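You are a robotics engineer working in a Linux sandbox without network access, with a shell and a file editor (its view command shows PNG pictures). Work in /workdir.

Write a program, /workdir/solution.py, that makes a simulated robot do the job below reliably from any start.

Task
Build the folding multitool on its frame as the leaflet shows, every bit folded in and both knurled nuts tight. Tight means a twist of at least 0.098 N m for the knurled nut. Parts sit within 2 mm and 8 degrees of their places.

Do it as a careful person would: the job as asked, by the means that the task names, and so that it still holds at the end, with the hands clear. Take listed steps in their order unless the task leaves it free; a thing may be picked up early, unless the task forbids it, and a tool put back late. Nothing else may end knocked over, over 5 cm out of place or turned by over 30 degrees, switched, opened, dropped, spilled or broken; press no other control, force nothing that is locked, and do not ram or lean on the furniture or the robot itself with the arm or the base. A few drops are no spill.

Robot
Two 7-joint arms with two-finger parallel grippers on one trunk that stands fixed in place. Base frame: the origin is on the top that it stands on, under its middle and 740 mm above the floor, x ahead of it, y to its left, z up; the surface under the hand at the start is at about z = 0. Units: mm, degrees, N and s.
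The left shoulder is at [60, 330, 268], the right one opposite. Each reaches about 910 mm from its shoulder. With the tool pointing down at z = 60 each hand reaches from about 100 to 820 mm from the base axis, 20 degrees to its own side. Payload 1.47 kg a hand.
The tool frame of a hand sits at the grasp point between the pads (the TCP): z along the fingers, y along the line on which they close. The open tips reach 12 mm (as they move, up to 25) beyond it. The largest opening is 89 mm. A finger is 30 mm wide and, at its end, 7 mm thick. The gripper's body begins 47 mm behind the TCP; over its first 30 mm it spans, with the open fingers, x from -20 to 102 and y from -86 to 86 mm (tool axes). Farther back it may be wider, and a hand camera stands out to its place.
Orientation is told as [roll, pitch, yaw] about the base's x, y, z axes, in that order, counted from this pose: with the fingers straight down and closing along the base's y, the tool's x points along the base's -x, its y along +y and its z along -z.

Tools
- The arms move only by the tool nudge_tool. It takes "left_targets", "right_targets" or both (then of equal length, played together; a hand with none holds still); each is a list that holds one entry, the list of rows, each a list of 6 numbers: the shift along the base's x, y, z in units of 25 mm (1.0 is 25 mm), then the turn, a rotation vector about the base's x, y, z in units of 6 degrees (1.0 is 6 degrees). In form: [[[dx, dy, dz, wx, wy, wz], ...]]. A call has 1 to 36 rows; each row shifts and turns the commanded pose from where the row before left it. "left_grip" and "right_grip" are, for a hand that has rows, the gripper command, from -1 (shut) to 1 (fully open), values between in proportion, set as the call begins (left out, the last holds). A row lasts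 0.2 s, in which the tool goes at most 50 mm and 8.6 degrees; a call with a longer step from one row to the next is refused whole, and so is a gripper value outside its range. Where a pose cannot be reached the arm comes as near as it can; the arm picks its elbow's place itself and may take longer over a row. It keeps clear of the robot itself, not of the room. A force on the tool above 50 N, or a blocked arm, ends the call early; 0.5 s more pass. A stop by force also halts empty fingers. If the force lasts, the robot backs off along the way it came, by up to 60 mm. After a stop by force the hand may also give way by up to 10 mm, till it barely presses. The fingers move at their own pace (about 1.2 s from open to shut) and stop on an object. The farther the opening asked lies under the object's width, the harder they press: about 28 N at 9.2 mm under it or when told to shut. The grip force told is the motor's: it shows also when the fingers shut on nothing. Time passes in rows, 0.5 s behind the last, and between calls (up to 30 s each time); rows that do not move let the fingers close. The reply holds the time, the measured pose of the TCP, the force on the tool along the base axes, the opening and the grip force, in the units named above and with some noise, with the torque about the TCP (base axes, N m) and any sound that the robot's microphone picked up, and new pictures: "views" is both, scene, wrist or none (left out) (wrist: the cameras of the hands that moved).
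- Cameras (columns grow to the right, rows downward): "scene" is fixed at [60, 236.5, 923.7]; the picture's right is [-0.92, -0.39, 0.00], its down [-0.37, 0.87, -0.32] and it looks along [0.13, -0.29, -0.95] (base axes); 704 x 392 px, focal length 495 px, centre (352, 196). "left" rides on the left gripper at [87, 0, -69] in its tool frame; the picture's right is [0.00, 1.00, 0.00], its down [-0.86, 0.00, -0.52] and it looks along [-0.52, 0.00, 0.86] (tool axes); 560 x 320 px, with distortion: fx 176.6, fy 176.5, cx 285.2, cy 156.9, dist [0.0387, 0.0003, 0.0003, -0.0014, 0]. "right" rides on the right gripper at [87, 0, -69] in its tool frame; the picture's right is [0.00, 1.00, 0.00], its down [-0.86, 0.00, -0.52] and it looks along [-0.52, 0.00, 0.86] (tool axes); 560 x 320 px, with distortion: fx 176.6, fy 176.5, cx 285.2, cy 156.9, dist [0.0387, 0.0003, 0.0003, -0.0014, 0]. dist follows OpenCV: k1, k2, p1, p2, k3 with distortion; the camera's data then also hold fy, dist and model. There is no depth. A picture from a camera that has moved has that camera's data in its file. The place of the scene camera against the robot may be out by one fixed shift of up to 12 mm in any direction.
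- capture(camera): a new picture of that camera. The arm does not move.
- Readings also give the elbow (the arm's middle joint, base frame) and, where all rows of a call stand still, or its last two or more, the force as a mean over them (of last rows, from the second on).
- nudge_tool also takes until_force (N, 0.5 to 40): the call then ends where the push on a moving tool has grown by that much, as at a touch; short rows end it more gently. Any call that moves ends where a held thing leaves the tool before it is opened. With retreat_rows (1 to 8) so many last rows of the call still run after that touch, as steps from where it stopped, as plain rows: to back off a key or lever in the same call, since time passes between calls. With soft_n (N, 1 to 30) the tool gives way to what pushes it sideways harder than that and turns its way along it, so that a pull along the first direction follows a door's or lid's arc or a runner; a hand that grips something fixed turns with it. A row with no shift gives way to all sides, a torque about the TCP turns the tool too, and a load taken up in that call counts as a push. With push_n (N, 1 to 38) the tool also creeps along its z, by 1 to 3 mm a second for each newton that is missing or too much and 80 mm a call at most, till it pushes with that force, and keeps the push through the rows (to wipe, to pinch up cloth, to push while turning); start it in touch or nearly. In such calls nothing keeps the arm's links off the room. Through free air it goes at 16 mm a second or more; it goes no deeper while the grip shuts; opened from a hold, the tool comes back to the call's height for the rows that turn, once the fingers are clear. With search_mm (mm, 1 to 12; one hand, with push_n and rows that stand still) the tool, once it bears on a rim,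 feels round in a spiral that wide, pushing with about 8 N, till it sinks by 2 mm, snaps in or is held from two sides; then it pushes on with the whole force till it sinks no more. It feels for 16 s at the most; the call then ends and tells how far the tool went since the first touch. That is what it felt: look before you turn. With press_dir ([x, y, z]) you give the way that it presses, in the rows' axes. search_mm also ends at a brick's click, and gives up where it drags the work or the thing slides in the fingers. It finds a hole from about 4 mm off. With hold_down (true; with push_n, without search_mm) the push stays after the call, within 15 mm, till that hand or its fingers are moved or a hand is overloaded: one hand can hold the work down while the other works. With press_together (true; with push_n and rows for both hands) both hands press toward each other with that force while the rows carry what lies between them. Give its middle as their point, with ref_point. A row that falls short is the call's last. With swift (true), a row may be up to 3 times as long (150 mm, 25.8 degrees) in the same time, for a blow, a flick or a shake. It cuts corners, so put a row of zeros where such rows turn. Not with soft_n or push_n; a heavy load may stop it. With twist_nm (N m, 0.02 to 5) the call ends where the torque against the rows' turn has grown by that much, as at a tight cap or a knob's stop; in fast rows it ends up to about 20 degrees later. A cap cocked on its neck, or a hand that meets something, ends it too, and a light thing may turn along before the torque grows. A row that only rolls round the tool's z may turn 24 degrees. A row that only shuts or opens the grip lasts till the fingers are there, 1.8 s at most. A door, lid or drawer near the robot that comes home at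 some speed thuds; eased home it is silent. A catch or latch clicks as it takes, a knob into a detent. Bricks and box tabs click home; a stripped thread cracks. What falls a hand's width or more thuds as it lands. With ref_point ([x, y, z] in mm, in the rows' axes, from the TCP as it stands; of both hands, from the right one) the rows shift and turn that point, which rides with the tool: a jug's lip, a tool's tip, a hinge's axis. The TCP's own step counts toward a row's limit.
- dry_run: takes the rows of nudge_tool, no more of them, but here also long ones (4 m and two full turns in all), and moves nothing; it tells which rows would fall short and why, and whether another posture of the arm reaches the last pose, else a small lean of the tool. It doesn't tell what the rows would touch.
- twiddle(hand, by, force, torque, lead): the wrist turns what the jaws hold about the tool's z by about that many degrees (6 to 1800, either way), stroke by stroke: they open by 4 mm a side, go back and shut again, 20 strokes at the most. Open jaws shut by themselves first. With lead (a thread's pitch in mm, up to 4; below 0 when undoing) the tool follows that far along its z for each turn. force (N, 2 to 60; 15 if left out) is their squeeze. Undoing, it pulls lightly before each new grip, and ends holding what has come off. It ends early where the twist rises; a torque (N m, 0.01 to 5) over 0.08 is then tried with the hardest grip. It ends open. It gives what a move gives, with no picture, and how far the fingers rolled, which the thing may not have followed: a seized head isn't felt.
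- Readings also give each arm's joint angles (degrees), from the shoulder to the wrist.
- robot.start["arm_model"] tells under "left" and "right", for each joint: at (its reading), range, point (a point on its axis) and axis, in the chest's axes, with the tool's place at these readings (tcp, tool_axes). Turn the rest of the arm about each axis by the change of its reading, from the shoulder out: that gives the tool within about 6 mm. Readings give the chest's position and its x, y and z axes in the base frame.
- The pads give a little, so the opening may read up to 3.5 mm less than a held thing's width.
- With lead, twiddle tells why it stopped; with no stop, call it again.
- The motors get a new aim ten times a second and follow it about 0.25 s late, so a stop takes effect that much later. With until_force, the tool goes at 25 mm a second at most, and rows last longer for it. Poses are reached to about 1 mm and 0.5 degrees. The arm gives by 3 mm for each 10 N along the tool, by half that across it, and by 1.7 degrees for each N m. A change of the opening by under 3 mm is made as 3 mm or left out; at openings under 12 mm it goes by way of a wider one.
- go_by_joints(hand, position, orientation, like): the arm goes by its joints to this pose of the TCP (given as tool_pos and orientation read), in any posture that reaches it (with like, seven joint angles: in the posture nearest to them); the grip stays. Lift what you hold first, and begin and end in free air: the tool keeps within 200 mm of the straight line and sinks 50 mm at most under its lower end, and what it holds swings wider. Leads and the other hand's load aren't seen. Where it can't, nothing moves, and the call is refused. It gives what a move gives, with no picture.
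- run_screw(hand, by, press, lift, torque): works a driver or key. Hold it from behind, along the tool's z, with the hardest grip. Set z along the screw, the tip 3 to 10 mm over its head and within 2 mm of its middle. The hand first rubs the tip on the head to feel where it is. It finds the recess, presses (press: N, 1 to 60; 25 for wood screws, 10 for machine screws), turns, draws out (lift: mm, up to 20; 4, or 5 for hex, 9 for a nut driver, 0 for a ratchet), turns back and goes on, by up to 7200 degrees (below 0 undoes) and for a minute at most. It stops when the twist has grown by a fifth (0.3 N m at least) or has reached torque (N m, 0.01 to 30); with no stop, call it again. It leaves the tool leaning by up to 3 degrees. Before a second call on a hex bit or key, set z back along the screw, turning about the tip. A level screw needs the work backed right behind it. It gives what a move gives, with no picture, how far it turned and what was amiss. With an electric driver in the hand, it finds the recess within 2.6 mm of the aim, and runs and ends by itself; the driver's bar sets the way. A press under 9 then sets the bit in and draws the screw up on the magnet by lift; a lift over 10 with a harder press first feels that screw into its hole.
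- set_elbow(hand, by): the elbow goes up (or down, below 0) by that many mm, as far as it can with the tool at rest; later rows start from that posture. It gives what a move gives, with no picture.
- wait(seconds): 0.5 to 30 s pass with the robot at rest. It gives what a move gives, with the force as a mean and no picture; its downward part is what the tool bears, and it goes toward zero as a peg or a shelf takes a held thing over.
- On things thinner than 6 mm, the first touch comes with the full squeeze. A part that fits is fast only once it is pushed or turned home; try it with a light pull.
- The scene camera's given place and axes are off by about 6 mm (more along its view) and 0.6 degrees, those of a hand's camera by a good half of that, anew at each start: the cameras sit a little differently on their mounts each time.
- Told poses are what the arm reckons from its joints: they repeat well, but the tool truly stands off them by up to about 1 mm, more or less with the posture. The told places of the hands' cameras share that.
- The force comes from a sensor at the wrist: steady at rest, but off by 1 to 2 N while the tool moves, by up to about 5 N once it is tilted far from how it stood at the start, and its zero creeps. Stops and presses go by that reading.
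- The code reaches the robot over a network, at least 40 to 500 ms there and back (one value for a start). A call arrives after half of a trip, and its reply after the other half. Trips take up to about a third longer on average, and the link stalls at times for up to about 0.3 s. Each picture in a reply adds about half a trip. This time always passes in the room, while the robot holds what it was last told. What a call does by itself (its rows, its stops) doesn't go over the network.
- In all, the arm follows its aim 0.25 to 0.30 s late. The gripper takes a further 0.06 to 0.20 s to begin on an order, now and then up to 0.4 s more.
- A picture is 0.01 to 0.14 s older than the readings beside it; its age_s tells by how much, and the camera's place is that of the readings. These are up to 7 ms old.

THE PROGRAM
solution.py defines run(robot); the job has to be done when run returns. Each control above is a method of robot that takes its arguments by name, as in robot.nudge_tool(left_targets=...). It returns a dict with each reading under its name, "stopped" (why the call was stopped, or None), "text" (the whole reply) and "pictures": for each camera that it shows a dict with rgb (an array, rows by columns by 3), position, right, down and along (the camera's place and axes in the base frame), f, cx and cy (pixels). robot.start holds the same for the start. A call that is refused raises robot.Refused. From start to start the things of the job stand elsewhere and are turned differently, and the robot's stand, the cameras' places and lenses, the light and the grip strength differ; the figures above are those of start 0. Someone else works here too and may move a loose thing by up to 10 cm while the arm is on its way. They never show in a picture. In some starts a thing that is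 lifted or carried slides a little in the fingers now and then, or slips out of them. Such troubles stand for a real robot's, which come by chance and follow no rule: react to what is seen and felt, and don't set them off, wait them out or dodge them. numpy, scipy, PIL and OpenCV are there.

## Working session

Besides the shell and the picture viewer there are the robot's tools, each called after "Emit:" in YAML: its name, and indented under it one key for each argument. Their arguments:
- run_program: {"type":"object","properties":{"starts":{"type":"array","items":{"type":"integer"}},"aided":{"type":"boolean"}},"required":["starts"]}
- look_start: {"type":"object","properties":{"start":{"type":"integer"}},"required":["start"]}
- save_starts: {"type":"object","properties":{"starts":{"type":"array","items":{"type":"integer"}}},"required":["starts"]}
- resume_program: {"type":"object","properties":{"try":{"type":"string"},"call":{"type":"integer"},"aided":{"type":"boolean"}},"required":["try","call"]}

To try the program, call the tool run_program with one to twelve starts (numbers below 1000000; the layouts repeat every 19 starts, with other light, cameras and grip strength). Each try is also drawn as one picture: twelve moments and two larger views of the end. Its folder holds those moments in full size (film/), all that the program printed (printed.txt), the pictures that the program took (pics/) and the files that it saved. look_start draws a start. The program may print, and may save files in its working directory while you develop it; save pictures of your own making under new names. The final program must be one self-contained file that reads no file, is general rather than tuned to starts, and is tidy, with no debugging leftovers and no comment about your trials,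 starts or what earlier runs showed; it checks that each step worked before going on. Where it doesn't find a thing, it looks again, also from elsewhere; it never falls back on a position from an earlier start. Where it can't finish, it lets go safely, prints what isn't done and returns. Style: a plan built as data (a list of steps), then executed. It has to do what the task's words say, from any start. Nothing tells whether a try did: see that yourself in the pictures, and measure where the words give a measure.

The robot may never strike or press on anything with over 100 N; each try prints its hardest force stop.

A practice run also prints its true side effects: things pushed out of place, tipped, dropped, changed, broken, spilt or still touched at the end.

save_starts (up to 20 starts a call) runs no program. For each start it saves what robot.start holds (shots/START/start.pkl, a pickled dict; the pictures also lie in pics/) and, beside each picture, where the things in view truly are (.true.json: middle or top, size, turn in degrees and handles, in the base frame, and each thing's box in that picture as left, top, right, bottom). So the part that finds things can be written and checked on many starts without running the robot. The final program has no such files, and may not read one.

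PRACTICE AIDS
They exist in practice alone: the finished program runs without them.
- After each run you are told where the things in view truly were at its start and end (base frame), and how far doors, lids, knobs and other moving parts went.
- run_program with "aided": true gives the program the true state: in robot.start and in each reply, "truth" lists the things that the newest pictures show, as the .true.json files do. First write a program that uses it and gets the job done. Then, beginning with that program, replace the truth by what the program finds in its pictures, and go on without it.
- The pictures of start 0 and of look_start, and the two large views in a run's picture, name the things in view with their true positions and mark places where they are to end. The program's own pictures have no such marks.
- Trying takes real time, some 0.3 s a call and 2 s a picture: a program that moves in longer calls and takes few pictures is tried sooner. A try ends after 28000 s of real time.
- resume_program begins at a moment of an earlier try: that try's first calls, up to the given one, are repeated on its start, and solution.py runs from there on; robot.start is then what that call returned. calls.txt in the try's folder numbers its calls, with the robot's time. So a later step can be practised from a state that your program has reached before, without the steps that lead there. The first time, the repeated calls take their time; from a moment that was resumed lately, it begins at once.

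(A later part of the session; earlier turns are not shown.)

Emit:
run_program:
  starts: [132,133,135,136,137,139,142,143,144,146,148,150]
  aided: false

```text
start 132: the program ran to its end; ended at 1210 s after 815 calls; force stops 0; side effects: none; picture: runs/049_start132/film.png
truly, at the start (base frame, mm): blue hex bit middle [305.0, 164.0, 24.0], turned -90.0 degrees; green star bit middle [250.0, 63.0, 24.0], turned -90.0 degrees; red hex bit middle [195.0, 163.0, 24.0], turned -90.0 degrees; brass spacer middle [195.0, -255.0, 24.0], turned -90.0 degrees; purple cross bit middle [360.0, 64.0, 24.0], turned -90.0 degrees; brass spacer middle [243.0, -165.0, 24.0], turned -90.0 degrees; orange hex bit middle [250.0, 163.0, 24.0], turned -90.0 degrees; brass spacer middle [243.0, -210.0, 24.0], turned -90.0 degrees; black side plate middle [355.0, -215.0, 23.0], turned -90.0 degrees; knurled nut middle [196.0, -79.0, 14.0], turned 62.0 degrees; knurled nut middle [392.0, -248.0, 14.0], turned -64.0 degrees; multitool leaflet middle [553.0, -76.0, 133.0], turned -93.0 degrees; multitool frame middle [260.0, -55.0, 45.0], turned -90.0 degrees; multitool job board middle [285.0, -55.0, 14.0], turned -90.0 degrees
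truly, at the end (base frame, mm): orange hex bit middle [259.0, -44.0, 52.0], turned -91.0 degrees; black side plate middle [260.0, -54.0, 57.0], turned -89.0 degrees; knurled nut middle [260.0, -18.0, 64.0], turned 96.0 degrees; knurled nut middle [261.0, -92.0, 64.0], turned -86.0 degrees; multitool frame middle [260.0, -55.0, 45.0], turned -89.0 degrees; multitool leaflet middle [553.0, -76.0, 133.0], turned -93.0 degrees; multitool job board middle [285.0, -55.0, 14.0], turned -90.0 degrees
The multitool is built, with every bit folded in and both nuts tight.

start 133: the program ran to its end; ended at 1257 s after 822 calls; force stops 0; side effects: none; picture: runs/049_start133/film.png
truly, at the start (base frame, mm): blue hex bit middle [305.0, 214.0, 24.0], turned -90.0 degrees; brass spacer middle [195.0, -115.0, 24.0], turned -90.0 degrees; green star bit middle [250.0, 113.0, 24.0], turned -90.0 degrees; brass spacer middle [195.0, -160.0, 24.0], turned -90.0 degrees; red hex bit middle [195.0, 213.0, 24.0], turned -90.0 degrees; brass spacer middle [195.0, -205.0, 24.0], turned -90.0 degrees; purple cross bit middle [360.0, 114.0, 24.0], turned -90.0 degrees; brass spacer middle [243.0, -115.0, 24.0], turned -90.0 degrees; orange hex bit middle [250.0, 213.0, 24.0], turned -90.0 degrees; brass spacer middle [243.0, -160.0, 24.0], turned -90.0 degrees; black side plate middle [355.0, -165.0, 23.0], turned -90.0 degrees; knurled nut middle [119.0, 100.0, 5.0], turned -78.0 degrees; knurled nut middle [406.0, -182.0, 14.0], turned -155.0 degrees; multitool leaflet middle [551.0, -18.0, 133.0], turned -92.0 degrees; multitool frame middle [260.0, -5.0, 45.0], turned -90.0 degrees; multitool job board middle [285.0, -5.0, 14.0], turned -90.0 degrees
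truly, at the end (base frame, mm): blue hex bit middle [260.0, 6.0, 32.0], turned -89.0 degrees; green star bit middle [260.0, -15.0, 37.0], turned 90.0 degrees; black side plate middle [260.0, -4.0, 57.0], turned -90.0 degrees; knurled nut middle [260.0, 32.0, 64.0], turned -77.0 degrees; knurled nut middle [260.0, -42.0, 64.0], turned -169.0 degrees; multitool frame middle [260.0, -5.0, 45.0], turned -89.0 degrees; multitool leaflet middle [551.0, -18.0, 133.0], turned -92.0 degrees; multitool job board middle [285.0, -5.0, 14.0], turned -90.0 degrees
The multitool is built, with every bit folded in and both nuts tight.

start 135: the program ran to its end; ended at 2994 s after 2367 calls; force stops 0; side effects: none; picture: runs/049_start135/film.png
truly, at the start (base frame, mm): blue hex bit middle [355.0, 264.0, 24.0], turned -90.0 degrees; brass spacer middle [245.0, -65.0, 24.0], turned -90.0 degrees; green star bit middle [300.0, 164.0, 24.0], turned -90.0 degrees; brass spacer middle [245.0, -110.0, 24.0], turned -90.0 degrees; red hex bit middle [245.0, 263.0, 24.0], turned -90.0 degrees; brass spacer middle [245.0, -155.0, 24.0], turned -90.0 degrees; purple cross bit middle [410.0, 164.0, 24.0], turned -90.0 degrees; brass spacer middle [293.0, -65.0, 24.0], turned -90.0 degrees; orange hex bit middle [300.0, 264.0, 24.0], turned -90.0 degrees; brass spacer middle [293.0, -110.0, 24.0], turned -90.0 degrees; black side plate middle [405.0, -115.0, 23.0], turned -90.0 degrees; knurled nut middle [461.0, 45.0, 14.0], turned -85.0 degrees; knurled nut middle [205.0, -31.0, 14.0], turned 86.0 degrees; multitool frame middle [310.0, 45.0, 45.0], turned -90.0 degrees; multitool leaflet middle [597.0, 56.0, 133.0], turned -90.0 degrees; multitool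 job board middle [335.0, 45.0, 14.0], turned -90.0 degrees
truly, at the end (base frame, mm): green star bit middle [310.0, 35.0, 37.0], turned 90.0 degrees; brass spacer middle [310.0, 8.0, 52.0], turned -90.0 degrees; purple cross bit middle [310.0, 35.0, 47.0], turned 90.0 degrees; brass spacer middle [310.0, 8.0, 32.0], turned -90.0 degrees; brass spacer middle [310.0, 8.0, 42.0], turned -87.0 degrees; black side plate middle [310.0, 45.0, 57.0], turned -90.0 degrees; knurled nut middle [310.0, 8.0, 64.0], turned -103.0 degrees; knurled nut middle [310.0, 82.0, 64.0], turned 75.0 degrees; multitool frame middle [310.0, 45.0, 45.0], turned -90.0 degrees; multitool job board middle [335.0, 45.0, 14.0], turned -90.0 degrees; multitool leaflet middle [597.0, 56.0, 133.0], turned -90.0 degrees
put the green bit on the right post: the green bit slipped out of the fingers
put the green bit on the right post: the green bit does not sit right in the fingers
put the green bit on the right post: the green bit slipped out of the fingers
put the green bit on the right post: the green bit slipped out of the fingers
put the green bit on the right post: the green bit does not sit right in the fingers
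put the green bit on the right post: the green bit does not sit right in the fingers
put the green bit on the right post: the green bit does not sit right in the fingers
put the green bit on the right post: the green bit slipped out of the fingers
put the purple bit on the right post: the purple bit slipped out of the fingers
put the orange bit on the left post: the orange bit slipped out of the fingers
put the side plate on both posts: the plate slipped out of the fingers
put the side plate on both posts: the fingers do not get down beside the plate
put the side plate on both posts: the fingers missed the plate
put the side plate on both posts: the fingers missed the plate
The multitool is built, with every bit folded in and both nuts tight.

start 136: the program ran to its end; ended at 1728 s after 927 calls; force stops 0; side effects: none; picture: runs/049_start136/film.png
truly, at the start (base frame, mm): blue hex bit middle [305.0, 264.0, 24.0], turned -90.0 degrees; brass spacer middle [195.0, -65.0, 24.0], turned -90.0 degrees; green star bit middle [250.0, 163.0, 24.0], turned -90.0 degrees; brass spacer middle [195.0, -110.0, 24.0], turned -90.0 degrees; red hex bit middle [195.0, 263.0, 24.0], turned -90.0 degrees; brass spacer middle [195.0, -155.0, 24.0], turned -90.0 degrees; purple cross bit middle [360.0, 164.0, 24.0], turned -90.0 degrees; brass spacer middle [243.0, -65.0, 24.0], turned -90.0 degrees; orange hex bit middle [250.0, 263.0, 24.0], turned -90.0 degrees; brass spacer middle [243.0, -110.0, 24.0], turned -90.0 degrees; black side plate middle [355.0, -115.0, 23.0], turned -90.0 degrees; knurled nut middle [218.0, 86.0, 14.0], turned 39.0 degrees; knurled nut middle [115.0, -81.0, 5.0], turned 18.0 degrees; multitool leaflet middle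 [543.0, 71.0, 133.0], turned -88.0 degrees; multitool frame middle [260.0, 45.0, 45.0], turned -90.0 degrees; multitool job board middle [285.0, 45.0, 14.0], turned -90.0 degrees
truly, at the end (base frame, mm): blue hex bit middle [261.0, 56.0, 32.0], turned -90.0 degrees; green star bit middle [260.0, 35.0, 37.0], turned 91.0 degrees; red hex bit middle [260.0, 56.0, 42.0], turned -90.0 degrees; purple cross bit middle [260.0, 35.0, 47.0], turned 91.0 degrees; black side plate middle [261.0, 46.0, 57.0], turned -89.0 degrees; knurled nut middle [261.0, 82.0, 64.0], turned 127.0 degrees; knurled nut middle [261.0, 8.0, 64.0], turned 4.0 degrees; multitool leaflet middle [543.0, 71.0, 133.0], turned -88.0 degrees; multitool frame middle [261.0, 45.0, 45.0], turned -90.0 degrees; multitool job board middle [286.0, 45.0, 14.0], turned -90.0 degrees
put the red bit on the left post: the red bit slipped out of the fingers
put the red bit on the left post: the right fingers were stopped: stopped in row 1 (right hand): the held thing left the tool; the commanded pose is now the measured one
The multitool is built, with every bit folded in and both nuts tight.

start 137: the program ran to its end; ended at 2283 s after 1265 calls; force stops 0; side effects: none; picture: runs/049_start137/film.png
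truly, at the start (base frame, mm): blue hex bit middle [355.0, 164.0, 24.0], turned -90.0 degrees; brass spacer middle [245.0, -165.0, 24.0], turned -90.0 degrees; green star bit middle [300.0, 64.0, 24.0], turned -90.0 degrees; brass spacer middle [245.0, -210.0, 24.0], turned -90.0 degrees; red hex bit middle [245.0, 163.0, 24.0], turned -90.0 degrees; brass spacer middle [245.0, -255.0, 24.0], turned -90.0 degrees; purple cross bit middle [410.0, 64.0, 24.0], turned -90.0 degrees; brass spacer middle [293.0, -165.0, 24.0], turned -90.0 degrees; orange hex bit middle [300.0, 164.0, 24.0], turned -90.0 degrees; brass spacer middle [293.0, -210.0, 24.0], turned -90.0 degrees; black side plate middle [405.0, -215.0, 23.0], turned -90.0 degrees; knurled nut middle [176.0, 40.0, 5.0], turned -53.0 degrees; knurled nut middle [432.0, -294.0, 14.0], turned 58.0 degrees; multitool frame middle [310.0, -55.0, 45.0], turned -90.0 degrees; multitool job board middle [335.0, -55.0, 14.0], turned -90.0 degrees; multitool leaflet middle [589.0, -85.0, 133.0], turned -89.0 degrees
truly, at the end (base frame, mm): orange hex bit middle [311.0, -45.0, 52.0], turned -88.0 degrees; black side plate middle [310.0, -55.0, 57.0], turned -89.0 degrees; knurled nut middle [310.0, -18.0, 64.0], turned -113.0 degrees; knurled nut middle [310.0, -92.0, 64.0], turned 32.0 degrees; multitool frame middle [310.0, -55.0, 45.0], turned -90.0 degrees; multitool job board middle [335.0, -55.0, 14.0], turned -90.0 degrees; multitool leaflet middle [589.0, -85.0, 133.0], turned -89.0 degrees
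put the blue bit on the left post: the blue bit slipped out of the fingers
The multitool is built, with every bit folded in and both nuts tight.

start 139: the program ran to its end; ended at 4363 s after 5128 calls; force stops 0; side effects: none; picture: runs/049_start139/film.png
truly, at the start (base frame, mm): blue hex bit middle [355.0, 214.0, 24.0], turned -90.0 degrees; brass spacer middle [245.0, -115.0, 24.0], turned -90.0 degrees; green star bit middle [300.0, 114.0, 24.0], turned -90.0 degrees; brass spacer middle [245.0, -160.0, 24.0], turned -90.0 degrees; red hex bit middle [245.0, 213.0, 24.0], turned -90.0 degrees; brass spacer middle [245.0, -205.0, 24.0], turned -90.0 degrees; purple cross bit middle [410.0, 114.0, 24.0], turned -90.0 degrees; brass spacer middle [293.0, -115.0, 24.0], turned -90.0 degrees; orange hex bit middle [300.0, 214.0, 24.0], turned -90.0 degrees; brass spacer middle [293.0, -160.0, 24.0], turned -90.0 degrees; black side plate middle [405.0, -165.0, 23.0], turned -90.0 degrees; knurled nut middle [231.0, 42.0, 14.0], turned 29.0 degrees; knurled nut middle [178.0, -268.0, 5.0], turned 71.0 degrees; multitool frame middle [310.0, -5.0, 45.0], turned -90.0 degrees; multitool job board middle [335.0, -5.0, 14.0], turned -90.0 degrees; multitool leaflet middle [601.0, -35.0, 133.0], turned -89.0 degrees
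truly, at the end (base frame, mm): blue hex bit middle [310.0, 6.0, 32.0], turned -90.0 degrees; green star bit middle [310.0, -15.0, 37.0], turned 90.0 degrees; red hex bit middle [310.0, 6.0, 42.0], turned -90.0 degrees; black side plate middle [310.0, -5.0, 57.0], turned -90.0 degrees; knurled nut middle [310.0, 32.0, 64.0], turned -14.0 degrees; knurled nut middle [143.0, -316.0, 5.0], turned 71.0 degrees; multitool frame middle [310.0, -5.0, 45.0], turned -90.0 degrees; multitool job board middle [335.0, -5.0, 14.0], turned -90.0 degrees
start a nut on the right post: the fingers missed the nut
start a nut on the right post: the nut is not where it was seen
start a nut on the right post: the nut lies out of reach
start a nut on the right post: the nut lies out of reach
start a nut on the right post: the nut lies out of reach
start a nut on the right post: the nut lies out of reach
start a nut on the right post: the nut lies out of reach
start a nut on the right post: the nut lies out of reach
start a nut on the right post: the nut lies out of reach
start a nut on the right post: the nut lies out of reach
start a nut on the right post: the nut lies out of reach
start a nut on the right post: the nut lies out of reach
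tighten the right nut: the nut lies out of reach
tighten the right nut: the nut lies out of reach
tighten the right nut: the nut lies out of reach
tighten the right nut: the nut lies out of reach
tighten the right nut: the nut lies out of reach
tighten the right nut: the nut lies out of reach
tighten the right nut: the nut lies out of reach
tighten the right nut: the nut lies out of reach
tighten the right nut: the nut lies out of reach
tighten the right nut: the nut lies out of reach
tighten the right nut: the nut lies out of reach
tighten the right nut: the nut lies out of reach
Not done: start a nut on the right post; tighten the right nut

start 142: the program ran to its end; ended at 370 s after 290 calls; force stops 0; side effects: none; picture: runs/049_start142/film.png
truly, at the start (base frame, mm): blue hex bit middle [305.0, 163.0, 24.0], turned -90.0 degrees; green star bit middle [250.0, 63.0, 24.0], turned -90.0 degrees; red hex bit middle [195.0, 163.0, 24.0], turned -90.0 degrees; purple cross bit middle [360.0, 63.0, 24.0], turned -90.0 degrees; brass spacer middle [243.0, -165.0, 24.0], turned -90.0 degrees; orange hex bit middle [250.0, 163.0, 24.0], turned -90.0 degrees; brass spacer middle [243.0, -210.0, 24.0], turned -90.0 degrees; black side plate middle [355.0, -215.0, 23.0], turned -90.0 degrees; knurled nut middle [8.0, -117.0, 5.0], turned 162.0 degrees; multitool leaflet middle [545.0, -35.0, 133.0], turned -89.0 degrees; multitool frame middle [260.0, -55.0, 45.0], turned -90.0 degrees; multitool job board middle [285.0, -55.0, 14.0], turned -90.0 degrees
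truly, at the end (base frame, mm): blue hex bit middle [257.0, -47.0, 32.0], turned 107.0 degrees; brass spacer middle [195.0, -165.0, 24.0], turned -90.0 degrees; green star bit middle [250.0, 63.0, 24.0], turned -90.0 degrees; brass spacer middle [195.0, -210.0, 24.0], turned -90.0 degrees; red hex bit middle [195.0, 163.0, 24.0], turned -90.0 degrees; brass spacer middle [195.0, -255.0, 24.0], turned -90.0 degrees; purple cross bit middle [360.0, 63.0, 24.0], turned -90.0 degrees; brass spacer middle [243.0, -165.0, 24.0], turned -90.0 degrees; orange hex bit middle [250.0, 163.0, 24.0], turned -90.0 degrees; brass spacer middle [243.0, -210.0, 24.0], turned -90.0 degrees; black side plate middle [355.0, -215.0, 23.0], turned -90.0 degrees; knurled nut middle [118.0, -175.0, 5.0], turned -43.0 degrees; knurled nut middle [8.0, -117.0, 5.0], turned 162.0 degrees; multitool frame middle [260.0, -55.0, 45.0], turned -90.0 degrees; multitool job board middle [285.0, -55.0, 14.0], turned -90.0 degrees; multitool leaflet middle [545.0, -35.0, 133.0], turned -89.0 degrees
put the blue bit on the left post: the blue bit slipped out of the fingers
fold the blue bit in: the bit is not to be seen on its post
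fold the blue bit in: the bit is not to be seen on its post
fold the blue bit in: the bit is not to be seen on its post
fold the blue bit in: the bit is not to be seen on its post
fold the blue bit in: the bit is not to be seen on its post
fold the blue bit in: the bit is not to be seen on its post
fold the blue bit in: the bit is not to be seen on its post
fold the blue bit in: the bit is not to be seen on its post
fold the blue bit in: the bit is not to be seen on its post
fold the blue bit in: the bit is not to be seen on its post
fold the blue bit in: the bit is not to be seen on its post
fold the blue bit in: the bit is not to be seen on its post
Not done: fold the blue bit in; put a spacer on the right post; put the green bit on the right post; fold the green bit in; put a spacer on the left post; put the red bit on the left post; fold the red bit in; put the purple bit on the right post; fold the purple bit in; put the orange bit on the left post; fold the orange bit in; square the bits up; put the side plate on both posts; have every bit folded in under the plate; start a nut on the left post; tighten the left nut; start a nut on the right post; tighten the right nut; have every bit still folded in; take the hands away

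start 143: the program ran to its end; ended at 1597 s after 956 calls; force stops 0; side effects: none; picture: runs/049_start143/film.png
truly, at the start (base frame, mm): blue hex bit middle [305.0, 313.0, 24.0], turned -90.0 degrees; green star bit middle [250.0, 213.0, 24.0], turned -90.0 degrees; purple cross bit middle [360.0, 213.0, 24.0], turned -90.0 degrees; brass spacer middle [243.0, -15.0, 24.0], turned -90.0 degrees; orange hex bit middle [250.0, 313.0, 24.0], turned -90.0 degrees; brass spacer middle [243.0, -60.0, 24.0], turned -90.0 degrees; black side plate middle [355.0, -65.0, 23.0], turned -90.0 degrees; knurled nut middle [415.0, -139.0, 14.0], turned 129.0 degrees; knurled nut middle [224.0, -145.0, 14.0], turned -23.0 degrees; multitool leaflet middle [538.0, 99.0, 133.0], turned -90.0 degrees; multitool frame middle [260.0, 95.0, 45.0], turned -90.0 degrees; multitool job board middle [285.0, 95.0, 14.0], turned -90.0 degrees
truly, at the end (base frame, mm): blue hex bit middle [259.0, 106.0, 32.0], turned -90.0 degrees; green star bit middle [259.0, 86.0, 37.0], turned 91.0 degrees; brass spacer middle [259.0, 133.0, 47.0], turned -91.0 degrees; red hex bit middle [259.0, 106.0, 42.0], turned -91.0 degrees; purple cross bit middle [259.0, 86.0, 47.0], turned 91.0 degrees; black side plate middle [260.0, 96.0, 57.0], turned -89.0 degrees; knurled nut middle [260.0, 59.0, 64.0], turned 68.0 degrees; multitool frame middle [260.0, 96.0, 45.0], turned -89.0 degrees; multitool job board middle [285.0, 96.0, 14.0], turned -90.0 degrees; multitool leaflet middle [538.0, 99.0, 133.0], turned -90.0 degrees
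put the green bit on the right post: the green bit slipped out of the fingers
The multitool is built, with every bit folded in and both nuts tight.

start 144: the program ran to its end; ended at 1658 s after 1096 calls; force stops 0; side effects: none; picture: runs/049_start144/film.png
truly, at the start (base frame, mm): blue hex bit middle [305.0, 214.0, 24.0], turned -90.0 degrees; brass spacer middle [195.0, -115.0, 24.0], turned -90.0 degrees; green star bit middle [250.0, 113.0, 24.0], turned -90.0 degrees; brass spacer middle [195.0, -160.0, 24.0], turned -90.0 degrees; red hex bit middle [195.0, 213.0, 24.0], turned -90.0 degrees; brass spacer middle [195.0, -205.0, 24.0], turned -90.0 degrees; purple cross bit middle [360.0, 114.0, 24.0], turned -90.0 degrees; brass spacer middle [243.0, -115.0, 24.0], turned -90.0 degrees; orange hex bit middle [250.0, 213.0, 24.0], turned -90.0 degrees; brass spacer middle [243.0, -160.0, 24.0], turned -90.0 degrees; black side plate middle [355.0, -165.0, 23.0], turned -90.0 degrees; knurled nut middle [150.0, -332.0, 5.0], turned 1.0 degrees; knurled nut middle [236.0, -86.0, 14.0], turned -76.0 degrees; multitool leaflet middle [559.0, -20.0, 133.0], turned -89.0 degrees; multitool frame middle [260.0, -5.0, 45.0], turned -90.0 degrees; multitool job board middle [285.0, -5.0, 14.0], turned -90.0 degrees
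truly, at the end (base frame, mm): blue hex bit middle [260.0, 5.0, 32.0], turned -90.0 degrees; red hex bit middle [260.0, 5.0, 42.0], turned -90.0 degrees; black side plate middle [260.0, -5.0, 57.0], turned -90.0 degrees; knurled nut middle [261.0, -42.0, 64.0], turned -64.0 degrees; knurled nut middle [260.0, 32.0, 64.0], turned -85.0 degrees; multitool frame middle [261.0, -5.0, 45.0], turned -90.0 degrees; multitool job board middle [285.0, -5.0, 14.0], turned -90.0 degrees; multitool leaflet middle [559.0, -20.0, 133.0], turned -89.0 degrees
start a nut on the right post: the nut lies out of reach
The multitool is built, with every bit folded in and both nuts tight.

start 146: the program ran to its end; ended at 1599 s after 973 calls; force stops 0; side effects: none; picture: runs/049_start146/film.png
truly, at the start (base frame, mm): blue hex bit middle [355.0, 314.0, 24.0], turned -90.0 degrees; brass spacer middle [245.0, -15.0, 24.0], turned -90.0 degrees; green star bit middle [300.0, 214.0, 24.0], turned -90.0 degrees; brass spacer middle [245.0, -60.0, 24.0], turned -90.0 degrees; red hex bit middle [245.0, 313.0, 24.0], turned -90.0 degrees; brass spacer middle [245.0, -105.0, 24.0], turned -90.0 degrees; purple cross bit middle [410.0, 214.0, 24.0], turned -90.0 degrees; brass spacer middle [293.0, -15.0, 24.0], turned -90.0 degrees; orange hex bit middle [300.0, 314.0, 24.0], turned -90.0 degrees; brass spacer middle [293.0, -60.0, 24.0], turned -90.0 degrees; black side plate middle [405.0, -65.0, 23.0], turned -90.0 degrees; knurled nut middle [442.0, -145.0, 14.0], turned -52.0 degrees; knurled nut middle [168.0, -220.0, 5.0], turned -157.0 degrees; multitool frame middle [310.0, 95.0, 45.0], turned -90.0 degrees; multitool leaflet middle [599.0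, 99.0, 133.0], turned -89.0 degrees; multitool job board middle [335.0, 95.0, 14.0], turned -90.0 degrees
truly, at the end (base frame, mm): black side plate middle [311.0, 95.0, 57.0], turned -90.0 degrees; knurled nut middle [310.0, 132.0, 64.0], turned -58.0 degrees; knurled nut middle [311.0, 58.0, 64.0], turned -173.0 degrees; multitool job board middle [335.0, 95.0, 14.0], turned -90.0 degrees; multitool leaflet middle [599.0, 99.0, 133.0], turned -89.0 degrees
put a spacer on the right post: the spacer does not go onto the post
put the purple bit on the right post: the purple bit slipped out of the fingers
The multitool is built, with every bit folded in and both nuts tight.

start 148: the program ran to its end; ended at 1592 s after 883 calls; force stops 0; side effects: none; picture: runs/049_start148/film.png
truly, at the start (base frame, mm): blue hex bit middle [305.0, 264.0, 24.0], turned -90.0 degrees; brass spacer middle [195.0, -65.0, 24.0], turned -90.0 degrees; green star bit middle [250.0, 163.0, 24.0], turned -90.0 degrees; brass spacer middle [195.0, -110.0, 24.0], turned -90.0 degrees; red hex bit middle [195.0, 263.0, 24.0], turned -90.0 degrees; brass spacer middle [195.0, -155.0, 24.0], turned -90.0 degrees; purple cross bit middle [360.0, 164.0, 24.0], turned -90.0 degrees; brass spacer middle [243.0, -65.0, 24.0], turned -90.0 degrees; orange hex bit middle [250.0, 263.0, 24.0], turned -90.0 degrees; brass spacer middle [243.0, -110.0, 24.0], turned -90.0 degrees; black side plate middle [355.0, -115.0, 23.0], turned -90.0 degrees; knurled nut middle [371.0, -212.0, 14.0], turned 62.0 degrees; knurled nut middle [244.0, -311.0, 5.0], turned -40.0 degrees; multitool leaflet middle [547.0, 35.0, 133.0], turned -91.0 degrees; multitool frame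 middle [260.0, 45.0, 45.0], turned -90.0 degrees; multitool job board middle [285.0, 45.0, 14.0], turned -90.0 degrees
truly, at the end (base frame, mm): blue hex bit middle [260.0, 56.0, 32.0], turned -90.0 degrees; black side plate middle [260.0, 46.0, 57.0], turned -90.0 degrees; knurled nut middle [260.0, 82.0, 64.0], turned 54.0 degrees; knurled nut middle [260.0, 8.0, 64.0], turned -64.0 degrees; multitool frame middle [260.0, 45.0, 45.0], turned -90.0 degrees; multitool job board middle [285.0, 45.0, 14.0], turned -90.0 degrees; multitool leaflet middle [547.0, 35.0, 133.0], turned -91.0 degrees
put the red bit on the left post: the left fingers were stopped: stopped in row 1 (left hand): the held thing left the tool; the commanded pose is now the measured one
The multitool is built, with every bit folded in and both nuts tight.

start 150: the program ran to its end; ended at 1412 s after 930 calls; force stops 0; side effects: none; picture: runs/049_start150/film.png
truly, at the start (base frame, mm): blue hex bit middle [305.0, 164.0, 24.0], turned -90.0 degrees; brass spacer middle [195.0, -165.0, 24.0], turned -90.0 degrees; green star bit middle [250.0, 63.0, 24.0], turned -90.0 degrees; brass spacer middle [195.0, -210.0, 24.0], turned -90.0 degrees; red hex bit middle [195.0, 163.0, 24.0], turned -90.0 degrees; brass spacer middle [195.0, -255.0, 24.0], turned -90.0 degrees; purple cross bit middle [360.0, 64.0, 24.0], turned -90.0 degrees; brass spacer middle [243.0, -165.0, 24.0], turned -90.0 degrees; orange hex bit middle [250.0, 163.0, 24.0], turned -90.0 degrees; brass spacer middle [243.0, -210.0, 24.0], turned -90.0 degrees; black side plate middle [355.0, -215.0, 23.0], turned -90.0 degrees; knurled nut middle [25.0, -199.0, 5.0], turned -126.0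 degrees; knurled nut middle [261.0, -237.0, 14.0], turned 61.0 degrees; multitool leaflet middle [548.0, -44.0, 133.0], turned -89.0 degrees; multitool frame middle [260.0, -55.0, 45.0], turned -90.0 degrees; multitool job board middle [285.0, -55.0, 14.0], turned -90.0 degrees
truly, at the end (base frame, mm): blue hex bit middle [260.0, -45.0, 32.0], turned -90.0 degrees; red hex bit middle [261.0, -44.0, 42.0], turned -88.0 degrees; purple cross bit middle [261.0, -65.0, 47.0], turned 90.0 degrees; orange hex bit middle [259.0, -44.0, 52.0], turned -91.0 degrees; black side plate middle [260.0, -55.0, 57.0], turned -89.0 degrees; knurled nut middle [261.0, -92.0, 64.0], turned 173.0 degrees; knurled nut middle [260.0, -18.0, 64.0], turned 57.0 degrees; multitool frame middle [260.0, -55.0, 45.0], turned -89.0 degrees; multitool job board middle [285.0, -55.0, 14.0], turned -90.0 degrees; multitool leaflet middle [548.0, -44.0, 133.0], turned -89.0 degrees
The multitool is built, with every bit folded in and both nuts tight.
```

```bash
cd /workdir; ls runs/049_start142/pics | wc -l; ls runs/049_start142/pics | tail -8; sed -n 1,3p runs/049_start142/calls.txt | cut -c1-200; awk '$1>=100 && $1<=215' runs/049_start142/calls.txt | cut -c1-130 | grep -v dry_run | head -100
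```

```text
98
299_left.json
299_left.png
306_left.json
306_left.png
314_left.json
314_left.png
321_left.json
321_left.png
1 0.2 s dry_run
2 2.8 s nudge_tool
3 5.8 s nudge_tool
100 133.4 s nudge_tool
101 133.7 s capture
103 136.2 s nudge_tool
104 137.4 s nudge_tool
105 137.7 s capture
109 148.2 s nudge_tool
110 149.4 s nudge_tool
111 149.7 s capture
113 151.6 s nudge_tool
114 152.8 s nudge_tool
115 153.1 s capture
118 156.1 s nudge_tool
119 157.3 s nudge_tool
120 159.9 s nudge_tool
121 161.7 s nudge_tool
122 164.1 s nudge_tool
123 165.5 s nudge_tool
124 166.9 s nudge_tool
125 168.4 s nudge_tool
127 170.0 s nudge_tool
128 171.4 s nudge_tool
129 172.4 s nudge_tool
131 174.3 s nudge_tool
132 175.5 s nudge_tool
133 177.7 s nudge_tool
134 178.0 s capture
136 180.5 s nudge_tool
137 181.7 s set_elbow
138 182.9 s nudge_tool
139 183.2 s capture
141 185.9 s nudge_tool
143 189.7 s nudge_tool
144 191.0 s nudge_tool
145 191.3 s capture
147 193.9 s nudge_tool
148 195.2 s nudge_tool
149 195.5 s capture
151 197.9 s nudge_tool
152 199.2 s nudge_tool
153 199.4 s capture
155 203.3 s nudge_tool
159 206.4 s nudge_tool
160 207.6 s nudge_tool
161 207.9 s capture
163 209.8 s nudge_tool
164 211.0 s nudge_tool
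165 211.3 s capture
168 215.2 s nudge_tool
169 216.4 s nudge_tool
170 219.0 s nudge_tool
171 220.8 s nudge_tool
172 223.1 s nudge_tool
173 224.7 s nudge_tool
174 225.9 s nudge_tool
175 227.5 s nudge_tool
177 229.2 s nudge_tool
179 231.7 s nudge_tool
180 232.9 s nudge_tool
181 233.2 s capture
183 235.8 s nudge_tool
184 237.4 s nudge_tool
185 238.4 s nudge_tool
187 240.3 s nudge_tool
188 241.5 s nudge_tool
189 241.8 s capture
191 243.8 s nudge_tool
192 245.0 s nudge_tool
193 246.6 s nudge_tool
194 248.8 s nudge_tool
195 250.8 s nudge_tool
196 252.8 s nudge_tool
197 254.9 s nudge_tool
198 261.3 s nudge_tool
199 265.0 s nudge_tool
200 266.4 s nudge_tool
202 268.1 s nudge_tool
204 269.6 s nudge_tool
205 270.8 s nudge_tool
206 271.1 s capture
207 273.6 s nudge_tool
208 275.2 s nudge_tool
209 276.2 s nudge_tool
211 277.7 s nudge_tool
212 278.9 s nudge_tool
213 279.2 s capture
214 281.6 s nudge_tool
215 283.1 s nudge_tool
```

```bash
cd /workdir; wc -l src/*.py; ls runs | tail -30; cat dev/build.sh
```

```text
   97 src/10_base.py
  137 src/20_view.py
  247 src/30_shape.py
  266 src/40_arm.py
  195 src/50_bench.py
  600 src/60_job.py
   74 src/70_plan.py
 1616 total
042_start101
043_start104
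044_start104
045_start101
046_start101
047_start101
048_start114
048_start115
048_start118
048_start119
048_start120
048_start121
048_start122
048_start123
048_start125
048_start126
048_start128
048_start131
049_start132
049_start133
049_start135
049_start136
049_start137
049_start139
049_start142
049_start143
049_start144
049_start146
049_start148
049_start150
#!/bin/bash
cd /workdir; cat src/*.py > /tmp/sol.py
for f in "$@"; do cat dev/$f.py >> /tmp/sol.py; done
python3 -m py_compile /tmp/sol.py && cp /tmp/sol.py solution.py; python3 -m pyflakes /tmp/sol.py 2>/dev/null | grep -v "redefinition"
```

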